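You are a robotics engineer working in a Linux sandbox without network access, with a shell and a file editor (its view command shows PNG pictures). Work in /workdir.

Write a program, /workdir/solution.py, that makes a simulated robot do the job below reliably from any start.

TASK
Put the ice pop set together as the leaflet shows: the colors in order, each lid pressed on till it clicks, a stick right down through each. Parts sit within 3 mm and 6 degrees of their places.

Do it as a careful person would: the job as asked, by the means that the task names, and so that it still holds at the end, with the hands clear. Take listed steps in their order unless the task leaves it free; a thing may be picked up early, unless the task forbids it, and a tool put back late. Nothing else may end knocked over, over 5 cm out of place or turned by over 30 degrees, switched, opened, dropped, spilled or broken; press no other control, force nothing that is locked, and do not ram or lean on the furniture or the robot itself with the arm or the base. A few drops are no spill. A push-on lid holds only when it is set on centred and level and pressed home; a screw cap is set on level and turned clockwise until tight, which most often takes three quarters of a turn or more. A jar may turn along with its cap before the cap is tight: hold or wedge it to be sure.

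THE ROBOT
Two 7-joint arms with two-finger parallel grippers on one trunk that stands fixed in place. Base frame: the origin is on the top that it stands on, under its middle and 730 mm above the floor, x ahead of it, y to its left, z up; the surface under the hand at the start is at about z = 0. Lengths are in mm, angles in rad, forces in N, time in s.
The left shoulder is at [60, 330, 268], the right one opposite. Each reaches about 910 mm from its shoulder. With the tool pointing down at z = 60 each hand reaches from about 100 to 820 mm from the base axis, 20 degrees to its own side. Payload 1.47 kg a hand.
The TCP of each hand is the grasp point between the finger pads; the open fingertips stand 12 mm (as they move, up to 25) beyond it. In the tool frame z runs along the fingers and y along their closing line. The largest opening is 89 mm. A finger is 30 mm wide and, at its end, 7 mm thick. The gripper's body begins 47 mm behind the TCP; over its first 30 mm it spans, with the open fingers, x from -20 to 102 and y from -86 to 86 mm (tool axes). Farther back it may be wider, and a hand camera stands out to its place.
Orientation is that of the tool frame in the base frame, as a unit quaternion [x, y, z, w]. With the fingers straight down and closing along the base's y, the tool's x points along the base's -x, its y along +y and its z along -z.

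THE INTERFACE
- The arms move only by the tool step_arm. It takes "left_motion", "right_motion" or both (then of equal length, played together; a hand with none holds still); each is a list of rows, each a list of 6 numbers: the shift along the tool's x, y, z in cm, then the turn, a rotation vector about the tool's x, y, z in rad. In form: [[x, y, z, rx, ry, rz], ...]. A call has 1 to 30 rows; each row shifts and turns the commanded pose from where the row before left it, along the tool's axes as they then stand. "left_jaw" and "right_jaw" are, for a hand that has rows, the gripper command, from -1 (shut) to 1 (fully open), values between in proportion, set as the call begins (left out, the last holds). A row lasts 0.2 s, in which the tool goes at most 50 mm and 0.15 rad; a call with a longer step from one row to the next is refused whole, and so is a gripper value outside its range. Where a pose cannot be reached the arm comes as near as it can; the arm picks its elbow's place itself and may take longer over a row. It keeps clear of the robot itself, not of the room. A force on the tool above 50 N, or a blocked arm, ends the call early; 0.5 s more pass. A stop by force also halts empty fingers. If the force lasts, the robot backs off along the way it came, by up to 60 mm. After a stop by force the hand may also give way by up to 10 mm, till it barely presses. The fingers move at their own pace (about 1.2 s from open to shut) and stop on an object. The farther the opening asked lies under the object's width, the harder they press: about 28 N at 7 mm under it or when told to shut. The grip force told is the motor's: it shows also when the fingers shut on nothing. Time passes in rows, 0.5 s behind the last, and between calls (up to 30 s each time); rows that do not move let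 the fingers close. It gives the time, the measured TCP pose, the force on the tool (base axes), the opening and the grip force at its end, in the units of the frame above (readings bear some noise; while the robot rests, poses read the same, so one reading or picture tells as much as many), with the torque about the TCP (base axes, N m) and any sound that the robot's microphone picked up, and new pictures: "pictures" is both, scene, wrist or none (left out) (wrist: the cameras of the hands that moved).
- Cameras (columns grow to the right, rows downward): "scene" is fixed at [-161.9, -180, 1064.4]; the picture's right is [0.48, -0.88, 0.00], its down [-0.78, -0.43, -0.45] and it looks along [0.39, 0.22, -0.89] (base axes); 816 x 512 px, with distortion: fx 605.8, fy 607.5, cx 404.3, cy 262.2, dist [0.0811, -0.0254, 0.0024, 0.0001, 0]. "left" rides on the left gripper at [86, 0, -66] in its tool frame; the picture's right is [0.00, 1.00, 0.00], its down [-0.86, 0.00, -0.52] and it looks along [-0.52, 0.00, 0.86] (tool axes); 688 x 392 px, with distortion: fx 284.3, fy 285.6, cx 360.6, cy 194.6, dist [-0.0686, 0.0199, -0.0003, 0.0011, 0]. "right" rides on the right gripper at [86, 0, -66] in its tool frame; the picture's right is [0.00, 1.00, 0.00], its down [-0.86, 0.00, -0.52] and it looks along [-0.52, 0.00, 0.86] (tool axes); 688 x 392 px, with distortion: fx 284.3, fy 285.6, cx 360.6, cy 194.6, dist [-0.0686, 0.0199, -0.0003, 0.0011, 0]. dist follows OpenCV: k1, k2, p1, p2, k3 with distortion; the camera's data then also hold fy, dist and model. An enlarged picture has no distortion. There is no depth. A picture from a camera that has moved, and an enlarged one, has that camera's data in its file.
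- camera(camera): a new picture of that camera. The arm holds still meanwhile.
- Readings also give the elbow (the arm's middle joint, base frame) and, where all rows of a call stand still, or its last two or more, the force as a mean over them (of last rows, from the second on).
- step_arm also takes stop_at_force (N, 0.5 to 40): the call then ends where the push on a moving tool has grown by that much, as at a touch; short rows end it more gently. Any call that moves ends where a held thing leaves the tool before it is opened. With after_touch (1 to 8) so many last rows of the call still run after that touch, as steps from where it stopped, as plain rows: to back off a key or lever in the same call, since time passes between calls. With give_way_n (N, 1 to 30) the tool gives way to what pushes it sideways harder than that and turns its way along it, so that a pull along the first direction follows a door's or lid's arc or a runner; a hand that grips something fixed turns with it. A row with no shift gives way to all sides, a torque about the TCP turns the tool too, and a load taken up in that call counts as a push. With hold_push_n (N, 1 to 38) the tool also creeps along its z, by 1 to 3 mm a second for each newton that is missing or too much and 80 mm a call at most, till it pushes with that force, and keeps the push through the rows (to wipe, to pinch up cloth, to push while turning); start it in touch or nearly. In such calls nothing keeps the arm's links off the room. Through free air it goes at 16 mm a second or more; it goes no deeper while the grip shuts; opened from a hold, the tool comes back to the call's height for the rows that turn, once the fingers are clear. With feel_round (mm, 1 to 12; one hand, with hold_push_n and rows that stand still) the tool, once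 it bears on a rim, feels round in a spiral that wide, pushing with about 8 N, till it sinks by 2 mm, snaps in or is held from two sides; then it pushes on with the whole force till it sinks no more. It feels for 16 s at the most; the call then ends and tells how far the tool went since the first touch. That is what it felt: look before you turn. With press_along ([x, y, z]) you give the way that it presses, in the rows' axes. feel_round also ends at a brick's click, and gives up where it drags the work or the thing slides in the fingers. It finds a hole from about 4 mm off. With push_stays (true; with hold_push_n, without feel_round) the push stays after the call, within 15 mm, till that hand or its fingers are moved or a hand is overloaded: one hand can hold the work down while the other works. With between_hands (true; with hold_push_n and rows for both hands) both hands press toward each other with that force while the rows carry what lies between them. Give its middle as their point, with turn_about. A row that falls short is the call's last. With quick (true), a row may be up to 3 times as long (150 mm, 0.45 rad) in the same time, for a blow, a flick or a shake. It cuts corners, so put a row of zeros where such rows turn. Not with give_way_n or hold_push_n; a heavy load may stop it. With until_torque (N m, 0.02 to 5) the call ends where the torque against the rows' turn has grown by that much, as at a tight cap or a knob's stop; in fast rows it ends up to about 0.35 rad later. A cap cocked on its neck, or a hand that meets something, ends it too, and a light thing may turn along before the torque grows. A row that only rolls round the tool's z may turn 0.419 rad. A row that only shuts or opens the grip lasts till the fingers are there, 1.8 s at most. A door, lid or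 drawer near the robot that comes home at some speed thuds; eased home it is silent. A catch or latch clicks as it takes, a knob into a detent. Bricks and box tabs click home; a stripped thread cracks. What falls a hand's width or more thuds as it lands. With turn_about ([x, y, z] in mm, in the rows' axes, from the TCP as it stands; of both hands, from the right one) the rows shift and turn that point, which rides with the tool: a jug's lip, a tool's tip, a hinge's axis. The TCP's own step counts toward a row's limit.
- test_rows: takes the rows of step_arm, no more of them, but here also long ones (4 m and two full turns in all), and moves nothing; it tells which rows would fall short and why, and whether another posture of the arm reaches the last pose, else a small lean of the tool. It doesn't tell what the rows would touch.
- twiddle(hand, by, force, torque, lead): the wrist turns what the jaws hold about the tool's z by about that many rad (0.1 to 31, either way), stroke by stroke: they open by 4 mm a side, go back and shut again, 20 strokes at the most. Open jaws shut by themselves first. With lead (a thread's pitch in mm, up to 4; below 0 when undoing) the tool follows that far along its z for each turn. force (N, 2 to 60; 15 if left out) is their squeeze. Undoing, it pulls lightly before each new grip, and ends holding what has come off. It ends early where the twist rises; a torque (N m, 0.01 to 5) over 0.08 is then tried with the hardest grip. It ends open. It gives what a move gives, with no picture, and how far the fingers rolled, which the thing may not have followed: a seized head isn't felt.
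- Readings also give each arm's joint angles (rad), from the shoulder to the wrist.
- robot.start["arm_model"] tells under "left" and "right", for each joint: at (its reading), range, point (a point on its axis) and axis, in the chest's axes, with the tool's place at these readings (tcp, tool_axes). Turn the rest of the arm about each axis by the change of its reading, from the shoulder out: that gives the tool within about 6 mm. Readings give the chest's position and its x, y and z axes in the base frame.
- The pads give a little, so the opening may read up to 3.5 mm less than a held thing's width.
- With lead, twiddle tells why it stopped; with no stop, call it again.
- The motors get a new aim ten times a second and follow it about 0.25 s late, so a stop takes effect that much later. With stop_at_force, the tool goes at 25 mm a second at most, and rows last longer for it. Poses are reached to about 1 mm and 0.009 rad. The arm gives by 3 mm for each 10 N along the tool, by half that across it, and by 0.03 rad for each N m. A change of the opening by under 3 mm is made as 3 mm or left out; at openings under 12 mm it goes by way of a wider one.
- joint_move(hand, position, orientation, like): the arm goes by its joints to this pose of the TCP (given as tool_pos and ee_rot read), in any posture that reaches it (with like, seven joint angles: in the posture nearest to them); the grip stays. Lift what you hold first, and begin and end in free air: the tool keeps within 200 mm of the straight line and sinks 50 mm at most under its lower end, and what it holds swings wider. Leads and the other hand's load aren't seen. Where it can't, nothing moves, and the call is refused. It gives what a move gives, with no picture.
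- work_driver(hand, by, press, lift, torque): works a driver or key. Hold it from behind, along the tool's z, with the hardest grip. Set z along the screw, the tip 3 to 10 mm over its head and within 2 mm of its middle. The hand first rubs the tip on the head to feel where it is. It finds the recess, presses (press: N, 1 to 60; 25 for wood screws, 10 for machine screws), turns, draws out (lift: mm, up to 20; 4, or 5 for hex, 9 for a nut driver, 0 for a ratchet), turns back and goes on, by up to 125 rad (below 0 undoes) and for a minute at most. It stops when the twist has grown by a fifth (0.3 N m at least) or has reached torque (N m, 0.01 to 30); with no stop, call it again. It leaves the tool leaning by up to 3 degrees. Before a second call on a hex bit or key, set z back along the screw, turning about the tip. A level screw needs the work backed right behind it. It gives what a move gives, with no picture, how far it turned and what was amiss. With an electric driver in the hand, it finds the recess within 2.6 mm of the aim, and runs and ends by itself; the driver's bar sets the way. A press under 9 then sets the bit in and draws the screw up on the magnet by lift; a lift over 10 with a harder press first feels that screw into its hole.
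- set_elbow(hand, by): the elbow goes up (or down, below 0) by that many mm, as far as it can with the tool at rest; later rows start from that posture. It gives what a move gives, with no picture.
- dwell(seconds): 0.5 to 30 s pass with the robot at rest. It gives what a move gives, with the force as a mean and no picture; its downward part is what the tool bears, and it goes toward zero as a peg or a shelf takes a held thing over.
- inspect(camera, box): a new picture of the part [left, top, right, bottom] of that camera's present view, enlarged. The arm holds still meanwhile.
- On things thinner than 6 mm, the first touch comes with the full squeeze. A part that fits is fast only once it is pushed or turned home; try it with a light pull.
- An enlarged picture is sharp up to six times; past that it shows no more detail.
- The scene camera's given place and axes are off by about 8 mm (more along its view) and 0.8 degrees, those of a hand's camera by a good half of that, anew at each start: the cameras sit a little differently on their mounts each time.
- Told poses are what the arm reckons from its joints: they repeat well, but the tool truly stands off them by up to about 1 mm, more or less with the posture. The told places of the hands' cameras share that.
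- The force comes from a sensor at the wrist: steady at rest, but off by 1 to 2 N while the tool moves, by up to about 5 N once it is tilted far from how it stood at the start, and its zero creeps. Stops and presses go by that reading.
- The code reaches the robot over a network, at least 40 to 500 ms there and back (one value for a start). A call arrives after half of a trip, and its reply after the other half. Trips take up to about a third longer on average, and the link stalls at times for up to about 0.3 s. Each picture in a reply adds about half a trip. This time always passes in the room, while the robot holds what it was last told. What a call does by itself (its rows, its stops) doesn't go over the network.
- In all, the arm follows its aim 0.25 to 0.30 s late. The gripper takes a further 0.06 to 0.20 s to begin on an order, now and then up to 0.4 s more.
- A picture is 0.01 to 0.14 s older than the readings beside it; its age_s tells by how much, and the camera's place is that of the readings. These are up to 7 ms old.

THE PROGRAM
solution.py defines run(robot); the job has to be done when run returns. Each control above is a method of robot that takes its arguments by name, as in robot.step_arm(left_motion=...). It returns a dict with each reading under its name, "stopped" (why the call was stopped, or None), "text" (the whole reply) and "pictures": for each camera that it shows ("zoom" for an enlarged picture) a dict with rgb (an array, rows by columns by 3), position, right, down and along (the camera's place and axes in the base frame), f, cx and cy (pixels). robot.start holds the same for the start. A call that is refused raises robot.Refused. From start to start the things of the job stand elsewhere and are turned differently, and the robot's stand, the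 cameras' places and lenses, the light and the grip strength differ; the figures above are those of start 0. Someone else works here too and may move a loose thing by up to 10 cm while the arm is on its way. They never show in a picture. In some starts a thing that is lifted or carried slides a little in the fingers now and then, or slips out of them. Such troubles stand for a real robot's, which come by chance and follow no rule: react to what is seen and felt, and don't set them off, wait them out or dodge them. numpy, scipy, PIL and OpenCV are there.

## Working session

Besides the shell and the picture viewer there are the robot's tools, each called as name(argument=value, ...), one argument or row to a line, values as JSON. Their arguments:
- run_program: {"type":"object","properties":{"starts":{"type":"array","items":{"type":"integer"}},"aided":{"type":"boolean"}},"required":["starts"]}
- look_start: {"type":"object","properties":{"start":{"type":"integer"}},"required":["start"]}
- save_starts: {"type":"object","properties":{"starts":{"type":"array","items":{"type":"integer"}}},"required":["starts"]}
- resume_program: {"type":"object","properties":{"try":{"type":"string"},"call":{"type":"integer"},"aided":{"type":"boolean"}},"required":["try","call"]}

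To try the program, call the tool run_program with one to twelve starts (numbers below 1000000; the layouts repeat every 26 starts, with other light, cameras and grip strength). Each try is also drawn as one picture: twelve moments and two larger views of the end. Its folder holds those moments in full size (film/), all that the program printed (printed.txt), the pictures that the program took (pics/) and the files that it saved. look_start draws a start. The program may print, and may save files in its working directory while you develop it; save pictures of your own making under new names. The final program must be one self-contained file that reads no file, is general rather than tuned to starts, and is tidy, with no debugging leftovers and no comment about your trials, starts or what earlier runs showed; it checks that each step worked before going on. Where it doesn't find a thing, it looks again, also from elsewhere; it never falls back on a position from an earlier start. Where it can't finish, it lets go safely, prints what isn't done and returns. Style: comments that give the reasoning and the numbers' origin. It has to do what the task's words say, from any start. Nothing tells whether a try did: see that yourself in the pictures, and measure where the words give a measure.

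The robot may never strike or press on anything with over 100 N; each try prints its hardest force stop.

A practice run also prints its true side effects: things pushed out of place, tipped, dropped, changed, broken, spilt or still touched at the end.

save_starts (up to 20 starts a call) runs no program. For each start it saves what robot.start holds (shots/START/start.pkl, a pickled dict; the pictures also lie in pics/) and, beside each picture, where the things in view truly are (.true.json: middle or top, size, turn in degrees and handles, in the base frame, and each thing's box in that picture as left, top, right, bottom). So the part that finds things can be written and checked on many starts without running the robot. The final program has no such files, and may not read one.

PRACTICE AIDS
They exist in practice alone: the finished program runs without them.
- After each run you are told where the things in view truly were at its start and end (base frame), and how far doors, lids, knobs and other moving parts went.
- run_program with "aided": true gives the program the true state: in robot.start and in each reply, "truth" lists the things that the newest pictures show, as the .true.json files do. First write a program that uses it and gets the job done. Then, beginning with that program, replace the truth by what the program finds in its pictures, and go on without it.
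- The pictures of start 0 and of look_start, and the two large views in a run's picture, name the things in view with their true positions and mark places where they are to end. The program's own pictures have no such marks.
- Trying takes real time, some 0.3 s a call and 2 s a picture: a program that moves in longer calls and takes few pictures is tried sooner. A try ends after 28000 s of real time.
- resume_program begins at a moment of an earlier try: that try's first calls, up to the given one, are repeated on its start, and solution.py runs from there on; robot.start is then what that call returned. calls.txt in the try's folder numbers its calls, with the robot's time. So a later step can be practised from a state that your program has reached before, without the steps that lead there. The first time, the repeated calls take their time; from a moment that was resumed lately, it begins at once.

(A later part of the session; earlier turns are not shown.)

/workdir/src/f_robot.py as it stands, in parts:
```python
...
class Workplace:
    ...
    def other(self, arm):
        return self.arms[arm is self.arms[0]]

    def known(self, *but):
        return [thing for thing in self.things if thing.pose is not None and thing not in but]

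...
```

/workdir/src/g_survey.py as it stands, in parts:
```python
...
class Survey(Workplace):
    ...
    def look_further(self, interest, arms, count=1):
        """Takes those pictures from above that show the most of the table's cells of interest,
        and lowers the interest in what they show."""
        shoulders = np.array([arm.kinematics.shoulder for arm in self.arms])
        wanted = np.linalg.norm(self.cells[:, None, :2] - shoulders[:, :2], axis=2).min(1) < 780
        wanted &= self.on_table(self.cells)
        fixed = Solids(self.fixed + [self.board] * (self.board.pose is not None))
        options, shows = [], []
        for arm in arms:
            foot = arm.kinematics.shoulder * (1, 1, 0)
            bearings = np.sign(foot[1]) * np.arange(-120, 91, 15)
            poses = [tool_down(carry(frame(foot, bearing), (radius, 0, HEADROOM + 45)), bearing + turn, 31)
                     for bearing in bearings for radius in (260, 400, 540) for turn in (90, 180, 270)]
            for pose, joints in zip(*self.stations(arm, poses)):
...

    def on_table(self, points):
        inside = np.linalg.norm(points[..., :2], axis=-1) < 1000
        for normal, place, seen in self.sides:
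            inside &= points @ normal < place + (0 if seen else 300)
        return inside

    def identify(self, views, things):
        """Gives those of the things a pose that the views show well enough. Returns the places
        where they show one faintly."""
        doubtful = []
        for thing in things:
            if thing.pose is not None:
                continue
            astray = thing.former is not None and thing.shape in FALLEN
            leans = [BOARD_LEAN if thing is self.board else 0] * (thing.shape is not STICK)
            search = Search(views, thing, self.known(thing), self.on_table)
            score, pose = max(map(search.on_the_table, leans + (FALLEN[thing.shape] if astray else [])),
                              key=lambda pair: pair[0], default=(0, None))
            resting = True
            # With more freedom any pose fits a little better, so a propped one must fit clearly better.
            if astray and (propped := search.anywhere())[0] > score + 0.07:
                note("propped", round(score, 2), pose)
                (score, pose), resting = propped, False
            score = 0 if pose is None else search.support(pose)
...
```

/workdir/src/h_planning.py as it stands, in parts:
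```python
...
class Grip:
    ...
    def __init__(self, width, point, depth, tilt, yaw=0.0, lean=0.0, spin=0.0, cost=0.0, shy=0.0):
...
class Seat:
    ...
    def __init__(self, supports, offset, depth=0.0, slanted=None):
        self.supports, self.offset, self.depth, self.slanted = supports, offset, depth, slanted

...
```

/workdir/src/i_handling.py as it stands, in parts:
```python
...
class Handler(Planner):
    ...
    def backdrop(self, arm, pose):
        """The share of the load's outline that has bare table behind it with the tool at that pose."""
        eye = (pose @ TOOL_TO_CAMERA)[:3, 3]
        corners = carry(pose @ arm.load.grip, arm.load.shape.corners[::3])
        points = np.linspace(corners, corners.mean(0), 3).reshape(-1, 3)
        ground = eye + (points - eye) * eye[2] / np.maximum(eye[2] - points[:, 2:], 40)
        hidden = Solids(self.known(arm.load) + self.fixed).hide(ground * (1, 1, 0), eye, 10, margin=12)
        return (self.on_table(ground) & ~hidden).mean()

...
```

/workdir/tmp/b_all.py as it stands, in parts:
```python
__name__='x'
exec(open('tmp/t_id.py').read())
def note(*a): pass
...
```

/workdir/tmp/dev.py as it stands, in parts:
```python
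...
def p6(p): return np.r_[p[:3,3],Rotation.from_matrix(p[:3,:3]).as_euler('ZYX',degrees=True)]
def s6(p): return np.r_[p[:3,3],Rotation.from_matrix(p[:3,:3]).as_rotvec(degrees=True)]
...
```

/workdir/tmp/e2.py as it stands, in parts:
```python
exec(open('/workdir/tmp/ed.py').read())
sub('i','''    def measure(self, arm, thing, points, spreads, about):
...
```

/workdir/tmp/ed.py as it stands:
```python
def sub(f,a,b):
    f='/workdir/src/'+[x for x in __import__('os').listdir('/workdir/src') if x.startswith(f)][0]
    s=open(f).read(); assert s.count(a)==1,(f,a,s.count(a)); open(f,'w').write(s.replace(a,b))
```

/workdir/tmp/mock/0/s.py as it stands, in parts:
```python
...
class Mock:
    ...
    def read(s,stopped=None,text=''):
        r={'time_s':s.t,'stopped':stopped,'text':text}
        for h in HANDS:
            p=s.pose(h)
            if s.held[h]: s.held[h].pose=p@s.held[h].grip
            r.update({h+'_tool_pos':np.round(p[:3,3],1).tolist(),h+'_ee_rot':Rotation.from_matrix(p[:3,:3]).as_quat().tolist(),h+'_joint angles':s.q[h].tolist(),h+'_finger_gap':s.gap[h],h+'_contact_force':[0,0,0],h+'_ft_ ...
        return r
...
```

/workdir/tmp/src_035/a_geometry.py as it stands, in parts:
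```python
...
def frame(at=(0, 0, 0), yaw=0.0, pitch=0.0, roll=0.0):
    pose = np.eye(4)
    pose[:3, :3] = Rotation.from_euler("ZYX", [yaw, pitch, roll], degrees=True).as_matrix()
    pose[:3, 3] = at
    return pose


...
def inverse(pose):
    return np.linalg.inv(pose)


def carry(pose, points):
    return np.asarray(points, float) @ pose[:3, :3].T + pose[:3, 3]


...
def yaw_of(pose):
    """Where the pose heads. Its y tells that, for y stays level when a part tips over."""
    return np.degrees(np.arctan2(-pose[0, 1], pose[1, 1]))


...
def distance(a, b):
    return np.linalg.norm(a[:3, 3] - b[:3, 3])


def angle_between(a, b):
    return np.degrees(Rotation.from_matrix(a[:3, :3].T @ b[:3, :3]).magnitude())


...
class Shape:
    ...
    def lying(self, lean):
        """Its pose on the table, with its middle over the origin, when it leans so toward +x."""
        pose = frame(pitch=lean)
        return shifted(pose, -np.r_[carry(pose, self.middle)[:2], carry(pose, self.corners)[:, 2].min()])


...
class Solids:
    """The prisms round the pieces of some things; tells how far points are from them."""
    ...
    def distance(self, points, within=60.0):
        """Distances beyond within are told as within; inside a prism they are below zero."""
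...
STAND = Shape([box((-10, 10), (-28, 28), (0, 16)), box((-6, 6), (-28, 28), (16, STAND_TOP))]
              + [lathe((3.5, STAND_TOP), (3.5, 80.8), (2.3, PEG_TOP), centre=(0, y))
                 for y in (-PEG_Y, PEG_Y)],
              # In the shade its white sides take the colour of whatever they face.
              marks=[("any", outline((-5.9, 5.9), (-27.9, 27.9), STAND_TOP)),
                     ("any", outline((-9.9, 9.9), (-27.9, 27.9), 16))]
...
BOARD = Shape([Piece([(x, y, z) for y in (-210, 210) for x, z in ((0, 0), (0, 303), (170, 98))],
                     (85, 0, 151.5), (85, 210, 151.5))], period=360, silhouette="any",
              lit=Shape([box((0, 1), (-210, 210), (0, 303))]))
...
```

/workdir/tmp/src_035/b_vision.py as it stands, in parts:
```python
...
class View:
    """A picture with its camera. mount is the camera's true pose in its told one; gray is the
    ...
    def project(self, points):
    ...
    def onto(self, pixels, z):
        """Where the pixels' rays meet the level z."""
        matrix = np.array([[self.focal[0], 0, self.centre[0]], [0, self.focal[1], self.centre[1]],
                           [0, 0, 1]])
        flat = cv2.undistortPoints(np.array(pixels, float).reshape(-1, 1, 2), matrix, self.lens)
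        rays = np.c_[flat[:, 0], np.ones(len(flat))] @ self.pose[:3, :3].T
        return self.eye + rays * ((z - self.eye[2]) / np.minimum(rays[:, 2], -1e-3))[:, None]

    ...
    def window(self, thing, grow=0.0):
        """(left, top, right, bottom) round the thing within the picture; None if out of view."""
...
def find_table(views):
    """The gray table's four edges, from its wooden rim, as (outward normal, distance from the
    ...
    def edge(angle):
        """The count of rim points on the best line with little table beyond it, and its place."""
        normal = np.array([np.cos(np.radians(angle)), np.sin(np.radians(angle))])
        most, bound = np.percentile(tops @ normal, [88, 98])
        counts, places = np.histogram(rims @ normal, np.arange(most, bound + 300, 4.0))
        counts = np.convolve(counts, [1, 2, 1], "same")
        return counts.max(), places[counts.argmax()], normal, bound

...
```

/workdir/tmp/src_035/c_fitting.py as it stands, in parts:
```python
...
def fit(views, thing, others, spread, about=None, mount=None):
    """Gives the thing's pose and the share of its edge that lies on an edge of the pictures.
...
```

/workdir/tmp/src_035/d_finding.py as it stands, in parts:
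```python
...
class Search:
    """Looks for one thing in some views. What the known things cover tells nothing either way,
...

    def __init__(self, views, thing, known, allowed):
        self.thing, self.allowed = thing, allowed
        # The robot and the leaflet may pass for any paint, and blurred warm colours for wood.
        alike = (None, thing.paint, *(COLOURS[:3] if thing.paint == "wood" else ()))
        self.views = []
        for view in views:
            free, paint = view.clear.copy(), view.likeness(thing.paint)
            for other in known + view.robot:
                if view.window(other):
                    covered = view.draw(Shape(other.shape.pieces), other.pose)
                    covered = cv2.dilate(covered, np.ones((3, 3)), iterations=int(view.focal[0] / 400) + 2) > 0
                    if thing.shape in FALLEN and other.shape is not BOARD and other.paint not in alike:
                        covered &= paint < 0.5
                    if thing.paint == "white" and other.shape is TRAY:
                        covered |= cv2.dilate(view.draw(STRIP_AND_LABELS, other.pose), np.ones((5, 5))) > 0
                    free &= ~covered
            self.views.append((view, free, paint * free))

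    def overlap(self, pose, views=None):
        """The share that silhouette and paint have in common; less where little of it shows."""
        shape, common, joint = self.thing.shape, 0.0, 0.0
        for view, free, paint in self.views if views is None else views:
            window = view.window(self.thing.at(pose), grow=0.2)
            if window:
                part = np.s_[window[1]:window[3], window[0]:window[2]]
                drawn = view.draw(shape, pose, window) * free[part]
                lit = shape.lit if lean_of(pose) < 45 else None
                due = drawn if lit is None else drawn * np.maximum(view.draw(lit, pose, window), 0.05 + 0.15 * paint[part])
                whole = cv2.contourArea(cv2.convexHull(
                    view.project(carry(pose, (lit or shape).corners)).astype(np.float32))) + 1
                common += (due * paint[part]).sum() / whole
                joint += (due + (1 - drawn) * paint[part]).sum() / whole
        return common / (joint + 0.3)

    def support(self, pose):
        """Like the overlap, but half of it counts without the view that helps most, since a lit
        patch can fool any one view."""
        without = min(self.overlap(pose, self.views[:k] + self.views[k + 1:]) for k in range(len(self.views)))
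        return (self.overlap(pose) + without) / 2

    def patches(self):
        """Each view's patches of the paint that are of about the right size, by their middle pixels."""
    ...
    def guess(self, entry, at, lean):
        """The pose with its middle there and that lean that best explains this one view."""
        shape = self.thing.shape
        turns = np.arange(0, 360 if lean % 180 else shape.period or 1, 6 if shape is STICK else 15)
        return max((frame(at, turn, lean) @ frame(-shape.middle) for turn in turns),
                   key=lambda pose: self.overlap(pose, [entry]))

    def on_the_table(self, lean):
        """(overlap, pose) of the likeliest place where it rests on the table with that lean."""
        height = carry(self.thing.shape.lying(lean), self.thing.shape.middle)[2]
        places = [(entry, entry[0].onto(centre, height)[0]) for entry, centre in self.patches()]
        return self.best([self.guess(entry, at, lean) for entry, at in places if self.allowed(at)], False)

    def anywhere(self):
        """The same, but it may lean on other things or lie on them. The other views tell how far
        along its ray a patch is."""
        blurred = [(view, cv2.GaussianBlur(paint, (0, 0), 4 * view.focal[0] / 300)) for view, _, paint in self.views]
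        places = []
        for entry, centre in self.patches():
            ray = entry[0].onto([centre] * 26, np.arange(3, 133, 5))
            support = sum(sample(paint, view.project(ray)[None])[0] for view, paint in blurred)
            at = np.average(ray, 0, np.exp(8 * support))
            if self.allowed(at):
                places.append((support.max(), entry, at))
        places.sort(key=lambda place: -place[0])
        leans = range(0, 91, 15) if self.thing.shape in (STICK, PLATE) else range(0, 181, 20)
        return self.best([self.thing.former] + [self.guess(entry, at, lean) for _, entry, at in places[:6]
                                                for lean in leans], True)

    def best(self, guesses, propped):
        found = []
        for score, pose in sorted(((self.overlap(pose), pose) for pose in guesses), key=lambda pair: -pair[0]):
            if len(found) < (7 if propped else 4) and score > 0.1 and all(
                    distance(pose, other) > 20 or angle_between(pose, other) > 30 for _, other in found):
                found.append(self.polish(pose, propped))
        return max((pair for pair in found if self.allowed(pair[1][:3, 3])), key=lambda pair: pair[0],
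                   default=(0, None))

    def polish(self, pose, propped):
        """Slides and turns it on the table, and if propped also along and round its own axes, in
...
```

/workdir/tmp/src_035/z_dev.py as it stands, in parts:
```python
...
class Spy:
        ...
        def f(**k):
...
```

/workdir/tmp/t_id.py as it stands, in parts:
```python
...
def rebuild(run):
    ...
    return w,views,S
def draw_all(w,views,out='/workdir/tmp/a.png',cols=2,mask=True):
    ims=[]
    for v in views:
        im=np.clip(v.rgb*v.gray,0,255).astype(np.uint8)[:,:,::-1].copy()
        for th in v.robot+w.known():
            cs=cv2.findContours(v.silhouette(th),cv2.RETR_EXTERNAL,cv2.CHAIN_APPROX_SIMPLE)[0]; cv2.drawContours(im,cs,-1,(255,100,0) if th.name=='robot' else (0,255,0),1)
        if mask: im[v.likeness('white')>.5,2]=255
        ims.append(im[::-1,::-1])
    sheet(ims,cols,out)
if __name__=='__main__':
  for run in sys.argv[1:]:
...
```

```bash
cd /workdir && cat > tmp/t_b21.py <<'EOF'
exec(open('tmp/t_id.py').read().split("if __name__")[0])
w,views,S=rebuild(sys.argv[1]); w.sides=S['sides']
print([(round(np.degrees(np.arctan2(n[1],n[0]))),round(p),bool(s)) for n,p,s in w.sides],len(views))
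views=views[2:]
s=Search(views,w.board,[],w.on_table)
places=[(e,e[0].onto(c,carry(BOARD.lying(30),BOARD.middle)[2])[0]) for e,c in s.patches()]
for e,at in places:
    if s.allowed(at):
        g=s.guess(e,at,30); sc,p=s.polish(g,False); print(views.index(e[0]),at.round(),p6(g).round()[:4],round(s.overlap(g),2),'->',round(sc,2),p6(p).round()[:4])
w.board.pose=S['things'][0][1]
draw_all(w,views[:8],mask=True)
im=cv2.imread('tmp/a.png'); cv2.imwrite('tmp/a.png',cv2.resize(im,None,fx=.8,fy=.8,interpolation=cv2.INTER_AREA))
EOF
python tmp/t_b21.py runs/035_start21
```

```text
[(0, 744, True), (90, 481, True), (180, 82, True), (-90, 757, True)] 10
0 [ 699. -198.   89.] [ 550. -198.    0.    0.] 0.51 -> 0.57 [ 525. -188.    0.   -7.]
1 [583. -75.  89.] [583.  74.   0. -90.] 0.19 -> 0.61 [ 704. -218.    0.  -94.]
1 [411. -57.  89.] [ 449. -201.    0.  105.] 0.21 -> 0.31 [ 659. -217.    0.  135.]
2 [ 571. -287.   89.] [ 610. -143.    0. -105.] 0.32 -> 0.42 [ 687. -223.    0. -134.]
2 [ 394. -129.   89.] [ 523.  -54.    0. -150.] 0.12 -> 0.42 [ 692. -228.    0. -131.]
5 [ 661. -332.   89.] [ 661. -182.    0.  -90.] 0.44 -> 0.61 [ 716. -219.    0.  -94.]
6 [ 682. -349.   89.] [ 682. -199.    0.  -90.] 0.57 -> 0.61 [ 688. -212.    0.  -92.]
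```

View /workdir/tmp/a.png

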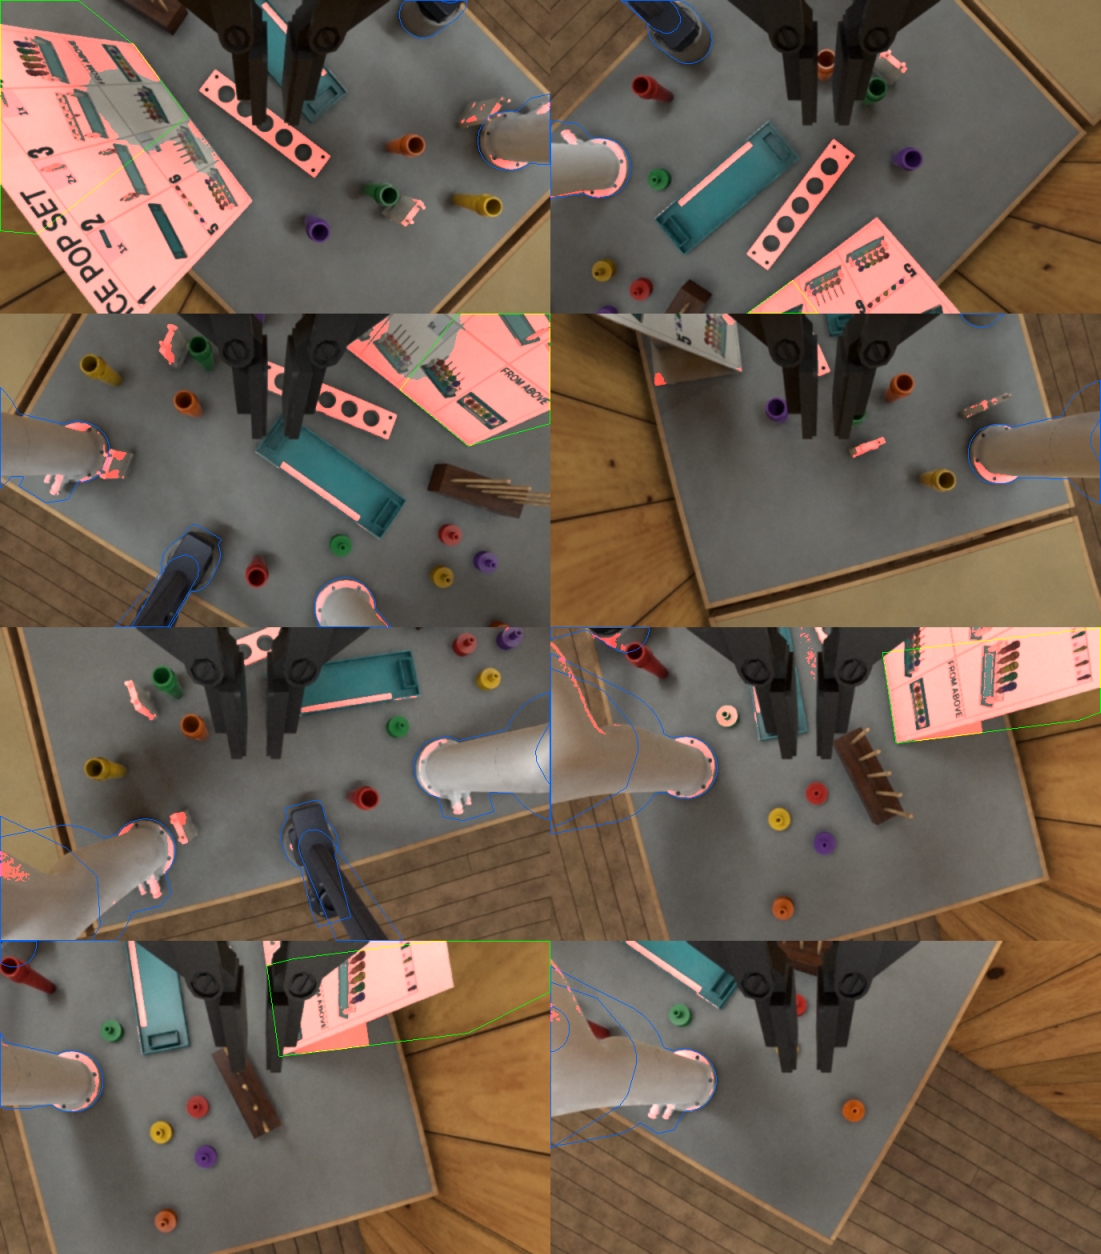

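```bash
cd /workdir && grep -n "allowed\|on_table" src/*.py && python - <<'EOF'
exec(open('tmp/ed.py').read())
sub('d',"""    def __init__(self, views, thing, known, allowed):
        self.thing, self.allowed = thing, allowed""","""    def __init__(self, views, thing, known, overhang):
        self.thing, self.overhang = thing, overhang""")
sub('d','''        """The share that silhouette and paint have in common; less where little of it shows."""''',
'''        """The share that silhouette and paint have in common; less where little of it shows, or
        where it would stand out over the table's edge."""''')
sub('d',"        return common / (joint + 0.3)","        overhang = self.overhang(carry(pose, shape.corners[::1 + len(shape.corners) // 20])).max()\n        return common / (joint + 0.3) / (1 + (overhang / 100) ** 2)")
sub('d',"for entry, at in places if self.allowed(at)], False)","for entry, at in places if not self.overhang(at)], False)")
sub('d',"            if self.allowed(at):","            if not self.overhang(at):")
sub('d',"if self.allowed(pair[1][:3, 3]))","if not self.overhang(pair[1][:3, 3]))")
sub('g',"""    def on_table(self, points):
        inside = np.linalg.norm(points[..., :2], axis=-1) < 1000
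        for normal, place, seen in self.sides:
            inside &= points @ normal < place + (0 if seen else 300)
        return inside
""",'''    def overhang(self, points):
        """How far the points are beyond the table's edges; 0 over the table."""
        beyond = np.maximum(np.linalg.norm(points[..., :2], axis=-1) - 1000, 0)
        for normal, place, seen in self.sides:
            beyond = np.maximum(beyond, points @ normal - place - (0 if seen else 300))
        return beyond
''')
sub('g',"wanted &= self.on_table(self.cells)","wanted &= self.overhang(self.cells) == 0")
sub('g',"self.known(thing), self.on_table)","self.known(thing), self.overhang)")
sub('i',"(self.on_table(ground) & ~hidden)","((self.overhang(ground) == 0) & ~hidden)")
EOF
cat > tmp/t_ball.py <<'EOF'
exec(open('tmp/t_id.py').read().split("if __name__")[0])
def note(*a): pass
for run in sys.argv[1:]:
  try: w,views,S=rebuild(run)
  except Exception as e: print(run,'ERR',e); continue
  views=views[2:10]; w.sides=find_table(views)
  s=Search(views,w.board,[],w.overhang)
  places=[(e,e[0].onto(c,carry(BOARD.lying(30),BOARD.middle)[2])[0]) for e,c in s.patches()]
  found=sorted([s.polish(s.guess(e,at,30),False) for e,at in places if not s.overhang(at)],key=lambda p:-p[0])
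  w.identify(views,[w.board]); b=w.board.pose
  wrong=[(round(sc,2),p6(p)[:4].round().tolist()) for sc,p in found if angle_between(p,b)>20 or distance(p,b)>50][:1]
  print(run[5:],p6(b)[[0,1,3]].round(),'was',p6(S['things'][0][1])[[0,1,3]].round(),'best %.2f'%found[0][0],'n right',sum(angle_between(p,b)<8 and distance(p,b)<30 for _,p in found),'rival',wrong,flush=True)
EOF
(python tmp/t_ball.py runs/033_* runs/035_* > tmp/o1.txt 2>&1 &  python tmp/t_ball.py runs/036_* runs/037_* runs/030_* runs/029_start[79] runs/027_start[35] runs/026_start[12] > tmp/o2.txt 2>&1; wait); cat tmp/o1.txt tmp/o2.txt
```

```text
src/d_finding.py:11:    def __init__(self, views, thing, known, allowed):
src/d_finding.py:12:        self.thing, self.allowed = thing, allowed
src/d_finding.py:74:        return self.best([self.guess(entry, at, lean) for entry, at in places if self.allowed(at)], False)
src/d_finding.py:85:            if self.allowed(at):
src/d_finding.py:98:        return max((pair for pair in found if self.allowed(pair[1][:3, 3])), key=lambda pair: pair[0],
src/g_survey.py:66:        wanted &= self.on_table(self.cells)
src/g_survey.py:161:    def on_table(self, points):
src/g_survey.py:176:            search = Search(views, thing, self.known(thing), self.on_table)
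src/i_handling.py:56:        return (self.on_table(ground) & ~hidden).mean()
src/k_job.py:10:# The plate's play on the pegs and a mold's in the plate add up to nearly 4 mm. Of the 3 mm allowed,
033_start10 [ 531. -154.   -4.] was [ 532. -154.   -4.] best 0.77 n right 5 rival [(np.float64(0.33), [546.0, -66.0, 0.0, -90.0])]
033_start11 [535. -91.   3.] was [535. -91.   3.] best 0.73 n right 6 rival [(np.float64(0.35), [618.0, -24.0, 0.0, -133.0])]
033_start14 [528. 136.  -5.] was [527. 135.  -5.] best 0.72 n right 6 rival [(np.float64(0.44), [634.0, 126.0, 0.0, 143.0])]
033_start15 [534.  48.  -2.] was [533.  48.  -2.] best 0.72 n right 7 rival [(np.float64(0.49), [521.0, 66.0, 0.0, 82.0])]
033_start16 [545. 144.  -1.] was [545. 144.  -1.] best 0.73 n right 4 rival [(np.float64(0.31), [621.0, 54.0, 0.0, 136.0])]
033_start17 [543.  88.   1.] was [543.  88.   1.] best 0.66 n right 3 rival [(np.float64(0.33), [556.0, 89.0, 0.0, 90.0])]
035_start17 [542.  89.   1.] was [543.  88.   1.] best 0.66 n right 3 rival [(np.float64(0.33), [550.0, 88.0, 0.0, 89.0])]
035_start18 [544. -81.  48.] was [544. -80.  48.] best 0.75 n right 3 rival [(np.float64(0.46), [484.0, 85.0, 0.0, -45.0])]
035_start19 [540. -68.   0.] was [540. -67.   0.] best 0.74 n right 4 rival [(np.float64(0.38), [545.0, -22.0, 0.0, -88.0])]
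035_start20 [525. -17.  -5.] was [526. -16.  -5.] best 0.43 n right 2 rival [(np.float64(0.32), [467.0, 117.0, 0.0, -50.0])]
035_start21 [ 525. -187.   -7.] was [ 732. -228.  -97.] best 0.57 n right 2 rival [(np.float64(0.54), [547.0, -196.0, 0.0, -99.0])]
035_start22 [528. 260.   7.] was [528. 260.   7.] best 0.69 n right 2 rival [(np.float64(0.41), [733.0, 305.0, 0.0, -166.0])]
036_start12 [503.  44.  44.] was [503.  44.  44.] best 0.62 n right 1 rival [(np.float64(0.56), [625.0, 162.0, 0.0, -135.0])]
036_start19 [540. -67.   0.] was [540. -67.   0.] best 0.74 n right 4 rival [(np.float64(0.38), [553.0, -23.0, 0.0, -91.0])]
036_start22 [528. 260.   7.] was [528. 260.   7.] best 0.68 n right 3 rival [(np.float64(0.42), [733.0, 305.0, 0.0, -166.0])]
036_start23 [538. -86.   4.] was [538. -86.   4.] best 0.71 n right 4 rival [(np.float64(0.44), [604.0, -40.0, 0.0, -135.0])]
036_start24 [537.  51.   3.] was [537.  51.   3.] best 0.63 n right 4 rival [(np.float64(0.29), [669.0, 46.0, 0.0, 175.0])]
036_start25 [543. -52.  -3.] was [544. -52.  -2.] best 0.60 n right 6 rival [(np.float64(0.31), [606.0, -102.0, 0.0, 128.0])]
037_start0 [487. -90.   1.] was [487. -92.   1.] best 0.60 n right 4 rival [(np.float64(0.44), [582.0, -49.0, 0.0, -143.0])]
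037_start12 [503.  45.  44.] was [502.  47.  44.] best 0.72 n right 2 rival [(np.float64(0.47), [668.0, 206.0, 0.0, -135.0])]
037_start17 [543.  89.   1.] was [543.  88.   1.] best 0.66 n right 3 rival [(np.float64(0.32), [549.0, 94.0, 0.0, 89.0])]
037_start19 [540. -66.   0.] was [540. -66.   0.] best 0.74 n right 4 rival [(np.float64(0.38), [549.0, -23.0, 0.0, -89.0])]
037_start22 [529. 260.   7.] was [528. 260.   7.] best 0.69 n right 3 rival [(np.float64(0.4), [720.0, 310.0, 0.0, -163.0])]
037_start4 [540. 239.   1.] was [541. 239.   1.] best 0.69 n right 3 rival [(np.float64(0.39), [644.0, 190.0, 0.0, 152.0])]
030_start10 [ 533. -156.   -4.] was [ 528. -155.   -3.] best 0.75 n right 4 rival [(np.float64(0.36), [560.0, -58.0, 0.0, -90.0])]
030_start11 [535. -92.   3.] was [535. -92.   3.] best 0.73 n right 6 rival [(np.float64(0.35), [629.0, -29.0, 0.0, -135.0])]
030_start13 [524.   1.  -6.] was [524.   1.  -6.] best 0.68 n right 4 rival [(np.float64(0.5), [506.0, -54.0, 0.0, -80.0])]
030_start14 [527. 136.  -4.] was [527. 135.  -4.] best 0.72 n right 6 rival [(np.float64(0.44), [618.0, 93.0, 0.0, 142.0])]
Traceback (most recent call last):
  File "/workdir/tmp/t_ball.py", line 11, in <module>
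    wrong=[(round(sc,2),p6(p)[:4].round().tolist()) for sc,p in found if angle_between(p,b)>20 or distance(p,b)>50][:1]
                                                                         ~~~~~~~~~~~~~^^^^^
  File "<string>", line 97, in angle_between
TypeError: 'NoneType' object is not subscriptable
```

```bash
cd /workdir && cat > tmp/t_ball.py <<'EOF'
exec(open('tmp/t_id.py').read().split("if __name__")[0])
def note(*a): pass
win=View.window; GROW=[0.2]
View.window=lambda s,t,grow=0.0: win(s,t,GROW[0] if grow else 0.0)
for run in sys.argv[1:]:
  try: w,views,S=rebuild(run)
  except Exception as e: print(run,'ERR',e); continue
  views=views[2:10]; w.sides=find_table(views); T=S['things'][0][1]
  if '21' in run[-2:]: T=frame((525,-187,0),-7,30)
  s=Search(views,w.board,[],w.overhang); out=[]
  places=[(e,e[0].onto(c,carry(BOARD.lying(30),BOARD.middle)[2])[0]) for e,c in s.patches()]
  for GROW[0] in (0.2,0.6,1.5):
    found=sorted([s.polish(s.guess(e,at,30),False) for e,at in places if not s.overhang(at)],key=lambda p:-p[0])
    ok=[angle_between(p,T)<10 and distance(p,T)<40 for _,p in found]
    r=[f for f,o in zip(found,ok) if o]; x=[f for f,o in zip(found,ok) if not o]
    sh=lambda p: fit(views,w.board.at(p),Solids([]),(4,4,0,0,0,3),frame(w.board.at(p).middle,yaw_of(p)))[1]
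    out.append('%d/%d right %s wrong %s'%(len(r),len(found),'%.2f(s%.2f e%.2f)'%(r[0][0],s.support(r[0][1]),sh(r[0][1])) if r else '-','%.2f(e%.2f)'%(x[0][0],sh(x[0][1])) if x else '-'))
  print(run[5:],' | '.join(out),flush=True)
EOF
(python tmp/t_ball.py runs/035_start{18,20,21} runs/033_start15 runs/030_start{6,8,13} > tmp/o1.txt 2>&1 &  python tmp/t_ball.py runs/036_start12 runs/037_start0 runs/029_start[79] runs/027_start[35] runs/026_start[12] > tmp/o2.txt 2>&1; wait); cat tmp/o1.txt tmp/o2.txt
```

```text
035_start18 3/8 right 0.75(s0.72 e0.58) wrong 0.46(e0.13) | 4/8 right 0.73(s0.71 e0.58) wrong 0.38(e0.17) | 4/8 right 0.73(s0.70 e0.58) wrong 0.36(e0.11)
035_start20 2/5 right 0.43(s0.33 e0.53) wrong 0.32(e0.15) | 2/5 right 0.43(s0.33 e0.53) wrong 0.30(e0.12) | 3/5 right 0.42(s0.33 e0.53) wrong 0.29(e0.12)
035_start21 2/7 right 0.57(s0.53 e0.68) wrong 0.54(e0.19) | 4/7 right 0.56(s0.52 e0.68) wrong 0.30(e0.16) | 5/7 right 0.56(s0.52 e0.68) wrong 0.29(e0.16)
033_start15 7/12 right 0.72(s0.70 e0.52) wrong 0.49(e0.13) | 7/12 right 0.72(s0.69 e0.52) wrong 0.46(e0.13) | 7/12 right 0.72(s0.69 e0.52) wrong 0.45(e0.13)
030_start6 0/6 right - wrong 0.31(e0.09) | 0/6 right - wrong 0.30(e0.14) | 0/6 right - wrong 0.29(e0.14)
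030_start8 3/7 right 0.52(s0.46 e0.68) wrong 0.39(e0.14) | 3/7 right 0.51(s0.45 e0.68) wrong 0.35(e0.12) | 4/7 right 0.51(s0.45 e0.68) wrong 0.29(e0.15)
030_start13 4/10 right 0.68(s0.65 e0.61) wrong 0.50(e0.12) | 4/10 right 0.67(s0.63 e0.61) wrong 0.48(e0.12) | 4/10 right 0.66(s0.62 e0.61) wrong 0.48(e0.12)
036_start12 1/8 right 0.62(s0.54 e0.61) wrong 0.56(e0.20) | 1/8 right 0.57(s0.49 e0.61) wrong 0.53(e0.48) | 1/8 right 0.57(s0.49 e0.61) wrong 0.53(e0.48)
037_start0 4/9 right 0.60(s0.56 e0.61) wrong 0.44(e0.16) | 4/9 right 0.59(s0.55 e0.59) wrong 0.38(e0.15) | 4/9 right 0.58(s0.54 e0.61) wrong 0.35(e0.15)
029_start7 5/7 right 0.47(s0.39 e0.45) wrong 0.27(e0.13) | 5/7 right 0.47(s0.39 e0.46) wrong 0.23(e0.13) | 5/7 right 0.47(s0.39 e0.46) wrong 0.24(e0.11)
029_start9 3/12 right 0.75(s0.73 e0.57) wrong 0.44(e0.15) | 3/12 right 0.74(s0.72 e0.57) wrong 0.40(e0.12) | 3/12 right 0.74(s0.71 e0.57) wrong 0.40(e0.14)
027_start3 2/7 right 0.74(s0.71 e0.54) wrong 0.50(e0.27) | 4/7 right 0.70(s0.67 e0.55) wrong 0.37(e0.16) | 4/7 right 0.69(s0.66 e0.55) wrong 0.37(e0.16)
027_start5 3/7 right 0.46(s0.38 e0.64) wrong 0.41(e0.13) | 3/7 right 0.44(s0.36 e0.64) wrong 0.38(e0.13) | 3/7 right 0.44(s0.36 e0.64) wrong 0.38(e0.13)
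026_start1 5/9 right 0.75(s0.70 e0.66) wrong 0.33(e0.09) | 5/9 right 0.73(s0.69 e0.66) wrong 0.30(e0.10) | 5/9 right 0.72(s0.68 e0.66) wrong 0.28(e0.17)
026_start2 4/10 right 0.71(s0.68 e0.51) wrong 0.43(e0.15) | 4/10 right 0.71(s0.68 e0.51) wrong 0.33(e0.18) | 4/10 right 0.71(s0.68 e0.51) wrong 0.32(e0.14)
```

```bash
cd /workdir && python - <<'EOF'
exec(open('tmp/ed.py').read())
sub('d',"window = view.window(self.thing.at(pose), grow=0.2)","window = view.window(self.thing.at(pose), grow=0.6 if shape is BOARD else 0.2)")
sub('d','''        return self.best([self.guess(entry, at, lean) for entry, at in places if not self.overhang(at)], False)
''','''        guesses = [self.guess(entry, at, lean) for entry, at in places if not self.overhang(at)]
        if self.thing.shape is not BOARD:
            return self.best(guesses, 4)
        # A picture shows only a part of the leaflet, which hardly tells where it faces.
        middles = [frame(carry(guess, BOARD.middle)) for guess in guesses]
        return self.best([middle @ frame(yaw=turn) @ inverse(middle) @ guess
                          for middle, guess in zip(middles, guesses) for turn in range(0, 360, 45)], 12)
''')
sub('d',"""                                                for lean in leans], True)

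    def best(self, guesses, propped):
""","""                                                for lean in leans], 7, propped=True)

    def best(self, guesses, count, propped=False):
        \"\"\"Polishes so many of the best guesses that are unlike each other.\"\"\"
""")
sub('d',"if len(found) < (7 if propped else 4) and score > 0.1 and all(","if len(found) < count and score > 0.1 and all(")
EOF
cat > tmp/t_ball.py <<'EOF'
exec(open('tmp/t_id.py').read().split("if __name__")[0])
def note(*a): pass
pol=Search.polish; found=[]
def polish(s,p,pr):
    r=pol(s,p,pr); found.append(r); return r
Search.polish=polish
for run in sys.argv[1:]:
  try: w,views,S=rebuild(run)
  except Exception as e: print(run,'ERR',e); continue
  views=views[2:10]; w.sides=find_table(views); T=S['things'][0][1]
  if '21' in run[-2:]: T=frame((525,-187,0),-7,30)
  s=Search(views,w.board,[],w.overhang); found.clear(); t=time.time(); s.on_the_table(30); t=time.time()-t
  ok=[angle_between(p,T)<10 and distance(p,T)<40 for _,p in found]
  r=sorted([f for f,o in zip(found,ok) if o],key=lambda p:-p[0]); x=sorted([f for f,o in zip(found,ok) if not o],key=lambda p:-p[0])
  print(run[5:],''.join('.R'[int(o)] for o in ok),'right %s wrong %s'%('%.2f(s%.2f)'%(r[0][0],s.support(r[0][1])) if r else '-','%.2f %s'%(x[0][0],s6(inverse(T)@x[0][1]).round()) if x else '-'),'%.0fs'%t,flush=True)
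EOF
(python tmp/t_ball.py runs/035_start{18,20,21} runs/033_start1[057] runs/030_start{6,8,13} runs/029_start6 > tmp/o1.txt 2>&1 &  python tmp/t_ball.py runs/036_start{12,24,25} runs/037_start0 runs/029_start[79] runs/027_start[35] runs/026_start[12] > tmp/o2.txt 2>&1; wait); cat tmp/o1.txt tmp/o2.txt
```

```text
035_start18 RRR.RRRRR... right 0.73(s0.71) wrong 0.38 [252.  -4. 145. -89.  -0. 153.] 6s
035_start20 RRR.....R.RR right 0.43(s0.33) wrong 0.28 [-55. 118. -32.  24.  -0. -42.] 6s
035_start21 RRRR...R.R.. right 0.56(s0.52) wrong 0.55 [ 16. -13.   9.  44.   0. -77.] 6s
033_start10 RRRR.RR.R.R. right 0.72(s0.67) wrong 0.39 [  87.   30.   50.   70.   -0. -121.] 6s
033_start15 RRRRRR.R.... right 0.72(s0.69) wrong 0.45 [-11.  19.  -6. -42.  -0.  73.] 7s
033_start17 RRRR.RR.RR.. right 0.65(s0.60) wrong 0.31 [218.   0. 126. -90.  -0. 155.] 6s
030_start6 ............ right - wrong 0.30 [109.  -1.  63. -86.  -0. 148.] 6s
030_start8 RR.RRR.R.RR. right 0.51(s0.45) wrong 0.30 [ 68.   2.  39.  55.   0. -96.] 8s
030_start13 RRRR.RR...R. right 0.67(s0.63) wrong 0.48 [-10. -57.  -6.  37.   0. -64.] 7s
runs/029_start6 ERR [Errno 2] No such file or directory: 'runs/029_start6/survey.pkl'
036_start12 R.R.RR..R.RR right 0.57(s0.49) wrong 0.53 [-18.  35. -11.   5.  -0.  -8.] 6s
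036_start24 RRRR..RRRR.. right 0.63(s0.58) wrong 0.28 [220.  -4. 127. -88.  -0. 153.] 6s
036_start25 RRRRR.R.RR.. right 0.60(s0.56) wrong 0.29 [ 218.    5.  126.   89.    0. -153.] 6s
037_start0 RRRRRRR.R..R right 0.59(s0.55) wrong 0.36 [ 140.   14.   81.   83.   -0. -144.] 7s
029_start7 RRRR....RRR. right 0.47(s0.39) wrong 0.25 [223.  -7. 129. -89.  -0. 155.] 6s
029_start9 RRRRRRRRR.R. right 0.74(s0.72) wrong 0.33 [ -7. -22.  -4. -45.  -0.  78.] 9s
027_start3 RRRR.RRRRR.R right 0.70(s0.67) wrong 0.44 [ 224.    0.  129.   89.    0. -154.] 7s
027_start5 RR.RRR.R.... right 0.44(s0.36) wrong 0.38 [ 18. -37.  11.  41.  -0. -71.] 7s
026_start1 RRRR....R..R right 0.73(s0.69) wrong 0.41 [-18.  49. -10. -41.   0.  71.] 9s
026_start2 RRRRRRRR..R. right 0.71(s0.68) wrong 0.37 [-28.  29. -16. -32.  -0.  55.] 9s
```

```bash
cd /workdir && python - <<'EOF'
exec(open('tmp/ed.py').read())
sub('d',"""                whole = cv2.contourArea(cv2.convexHull(
                    view.project(carry(pose, (lit or shape).corners)).astype(np.float32))) + 1
""","""                corners = (lit if lit and shape is STAND else shape).corners
                whole = cv2.contourArea(cv2.convexHull(view.project(carry(pose, corners)).astype(np.float32))) + 1
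""")
EOF
(python tmp/t_ball.py runs/035_start{18,20,21} runs/033_start1[057] runs/030_start{6,8,13}  > tmp/o1.txt 2>&1 &  python tmp/t_ball.py runs/036_start{12,24,25} runs/037_start0 runs/029_start[79] runs/027_start[35] runs/026_start[12] > tmp/o2.txt 2>&1; wait); cat tmp/o1.txt tmp/o2.txt; grep -n "identif" runs/030_start6/log.txt | head -8
cat > tmp/t_b6.py <<'EOF'
exec(open('tmp/t_id.py').read().split("if __name__")[0])
w,views,S=rebuild(sys.argv[1]); w.sides=S['sides']
print([(round(np.degrees(np.arctan2(n[1],n[0]))),round(p),bool(s)) for n,p,s in w.sides],len(views))
print([(round(np.degrees(np.arctan2(n[1],n[0]))),round(p),bool(s)) for n,p,s in find_table(views[2:10])])
w.board.pose=S['things'][0][1]
draw_all(w,views[2:11],mask=True,cols=3)
im=cv2.imread('tmp/a.png'); cv2.imwrite('tmp/a.png',cv2.resize(im,None,fx=.66,fy=.66,interpolation=cv2.INTER_AREA))
EOF
python tmp/t_b6.py runs/030_start6
```

```text
035_start18 RRRRR.RRR... right 0.74(s0.71) wrong 0.38 [ 62.  80.  36.  46.  -0. -80.] 7s
035_start20 RRR...R..R.. right 0.43(s0.33) wrong 0.33 [-64. 120. -37.  20.  -0. -35.] 8s
035_start21 RR.RR...R.RR right 0.56(s0.52) wrong 0.33 [  2. -72.   1.  36.  -0. -63.] 6s
033_start10 RRR.RRR.R.R. right 0.72(s0.67) wrong 0.36 [ 198.    6.  115.   88.    0. -152.] 8s
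033_start15 RRRRR.R.R..R right 0.72(s0.69) wrong 0.33 [ 12. -61.   7. -46.  -0.  79.] 9s
033_start17 RRRRRRR..R.. right 0.65(s0.60) wrong 0.28 [ 138.   52.   80.   80.    0. -139.] 7s
030_start6 ............ right - wrong 0.27 [-98.   3. -56.  -5.  -0.   8.] 7s
030_start8 RR.R.R.RR.R. right 0.51(s0.46) wrong 0.30 [ 71.  -1.  41.  57.   0. -98.] 8s
030_start13 RR.RRRRRR... right 0.67(s0.63) wrong 0.36 [ 156.   36.   90.   80.    0. -138.] 7s
036_start12 R.RRRR..R... right 0.57(s0.49) wrong 0.53 [-18.  35. -11.   5.  -0.  -8.] 8s
036_start24 RRRRRRRR.... right 0.62(s0.57) wrong 0.28 [ 135.   20.   78.   84.    0. -146.] 8s
036_start25 RRRRRR.R.... right 0.60(s0.56) wrong 0.30 [-69. 141. -40.  21.   0. -37.] 7s
037_start0 RRRRRRR.RRRR right 0.59(s0.54) wrong 0.26 [ 12.   2.   7. -49.  -0.  85.] 8s
029_start7 RRRR....R..R right 0.47(s0.39) wrong 0.32 [-48. 120. -28.  23.   0. -40.] 8s
029_start9 RRRRRRRRRRR. right 0.74(s0.71) wrong 0.31 [-62. -27. -36. -29.  -0.  51.] 10s
027_start3 RRRRRRRR.R.. right 0.70(s0.67) wrong 0.37 [ 124.   21.   72.   74.    0. -128.] 9s
027_start5 RR.RR..R..RR right 0.44(s0.36) wrong 0.36 [ 150.   33.   87.   80.    0. -139.] 8s
026_start1 RRR..RR.R... right 0.73(s0.69) wrong 0.30 [ -4. -96.  -2. -44.   0.  75.] 7s
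026_start2 RRRRRRRR.RR. right 0.71(s0.68) wrong 0.32 [ 39. -19.  23. -58.  -0. 101.] 11s
34:identify leaflet 0.71 0.67 [429.7, -12.0, 0.1, 46.1, 30.0, 0.0]
35:identify tray 0.83 0.61 [242.9, -137.5, 0.0, -50.2, 0.0, -0.0]
36:identify stick block 0.78 0.47 [569.9, -263.0, -0.0, 151.4, 0.0, 0.0]
37:identify rack plate 0.77 0.66 [358.6, -59.4, -0.0, 146.1, -0.0, 0.0]
38:identify red mold 0.81 0.63 [210.1, 105.6, 0.0, -0.0, -0.0, 0.0]
39:identify orange mold 0.72 0.52 [223.8, -338.4, -0.0, -0.0, 0.0, -0.0]
40:identify yellow mold 0.78 0.59 [86.8, 75.2, 0.0, -0.0, 0.0, 0.0]
41:identify green mold 0.78 0.56 [127.6, -240.4, -0.0, -0.0, 0.0, -0.0]
[(45, 497, True), (135, 327, True), (-135, 324, True), (-45, 907, True)] 12
[(45, 499, True), (135, 331, True), (-135, 330, True), (-45, 910, True)]
```

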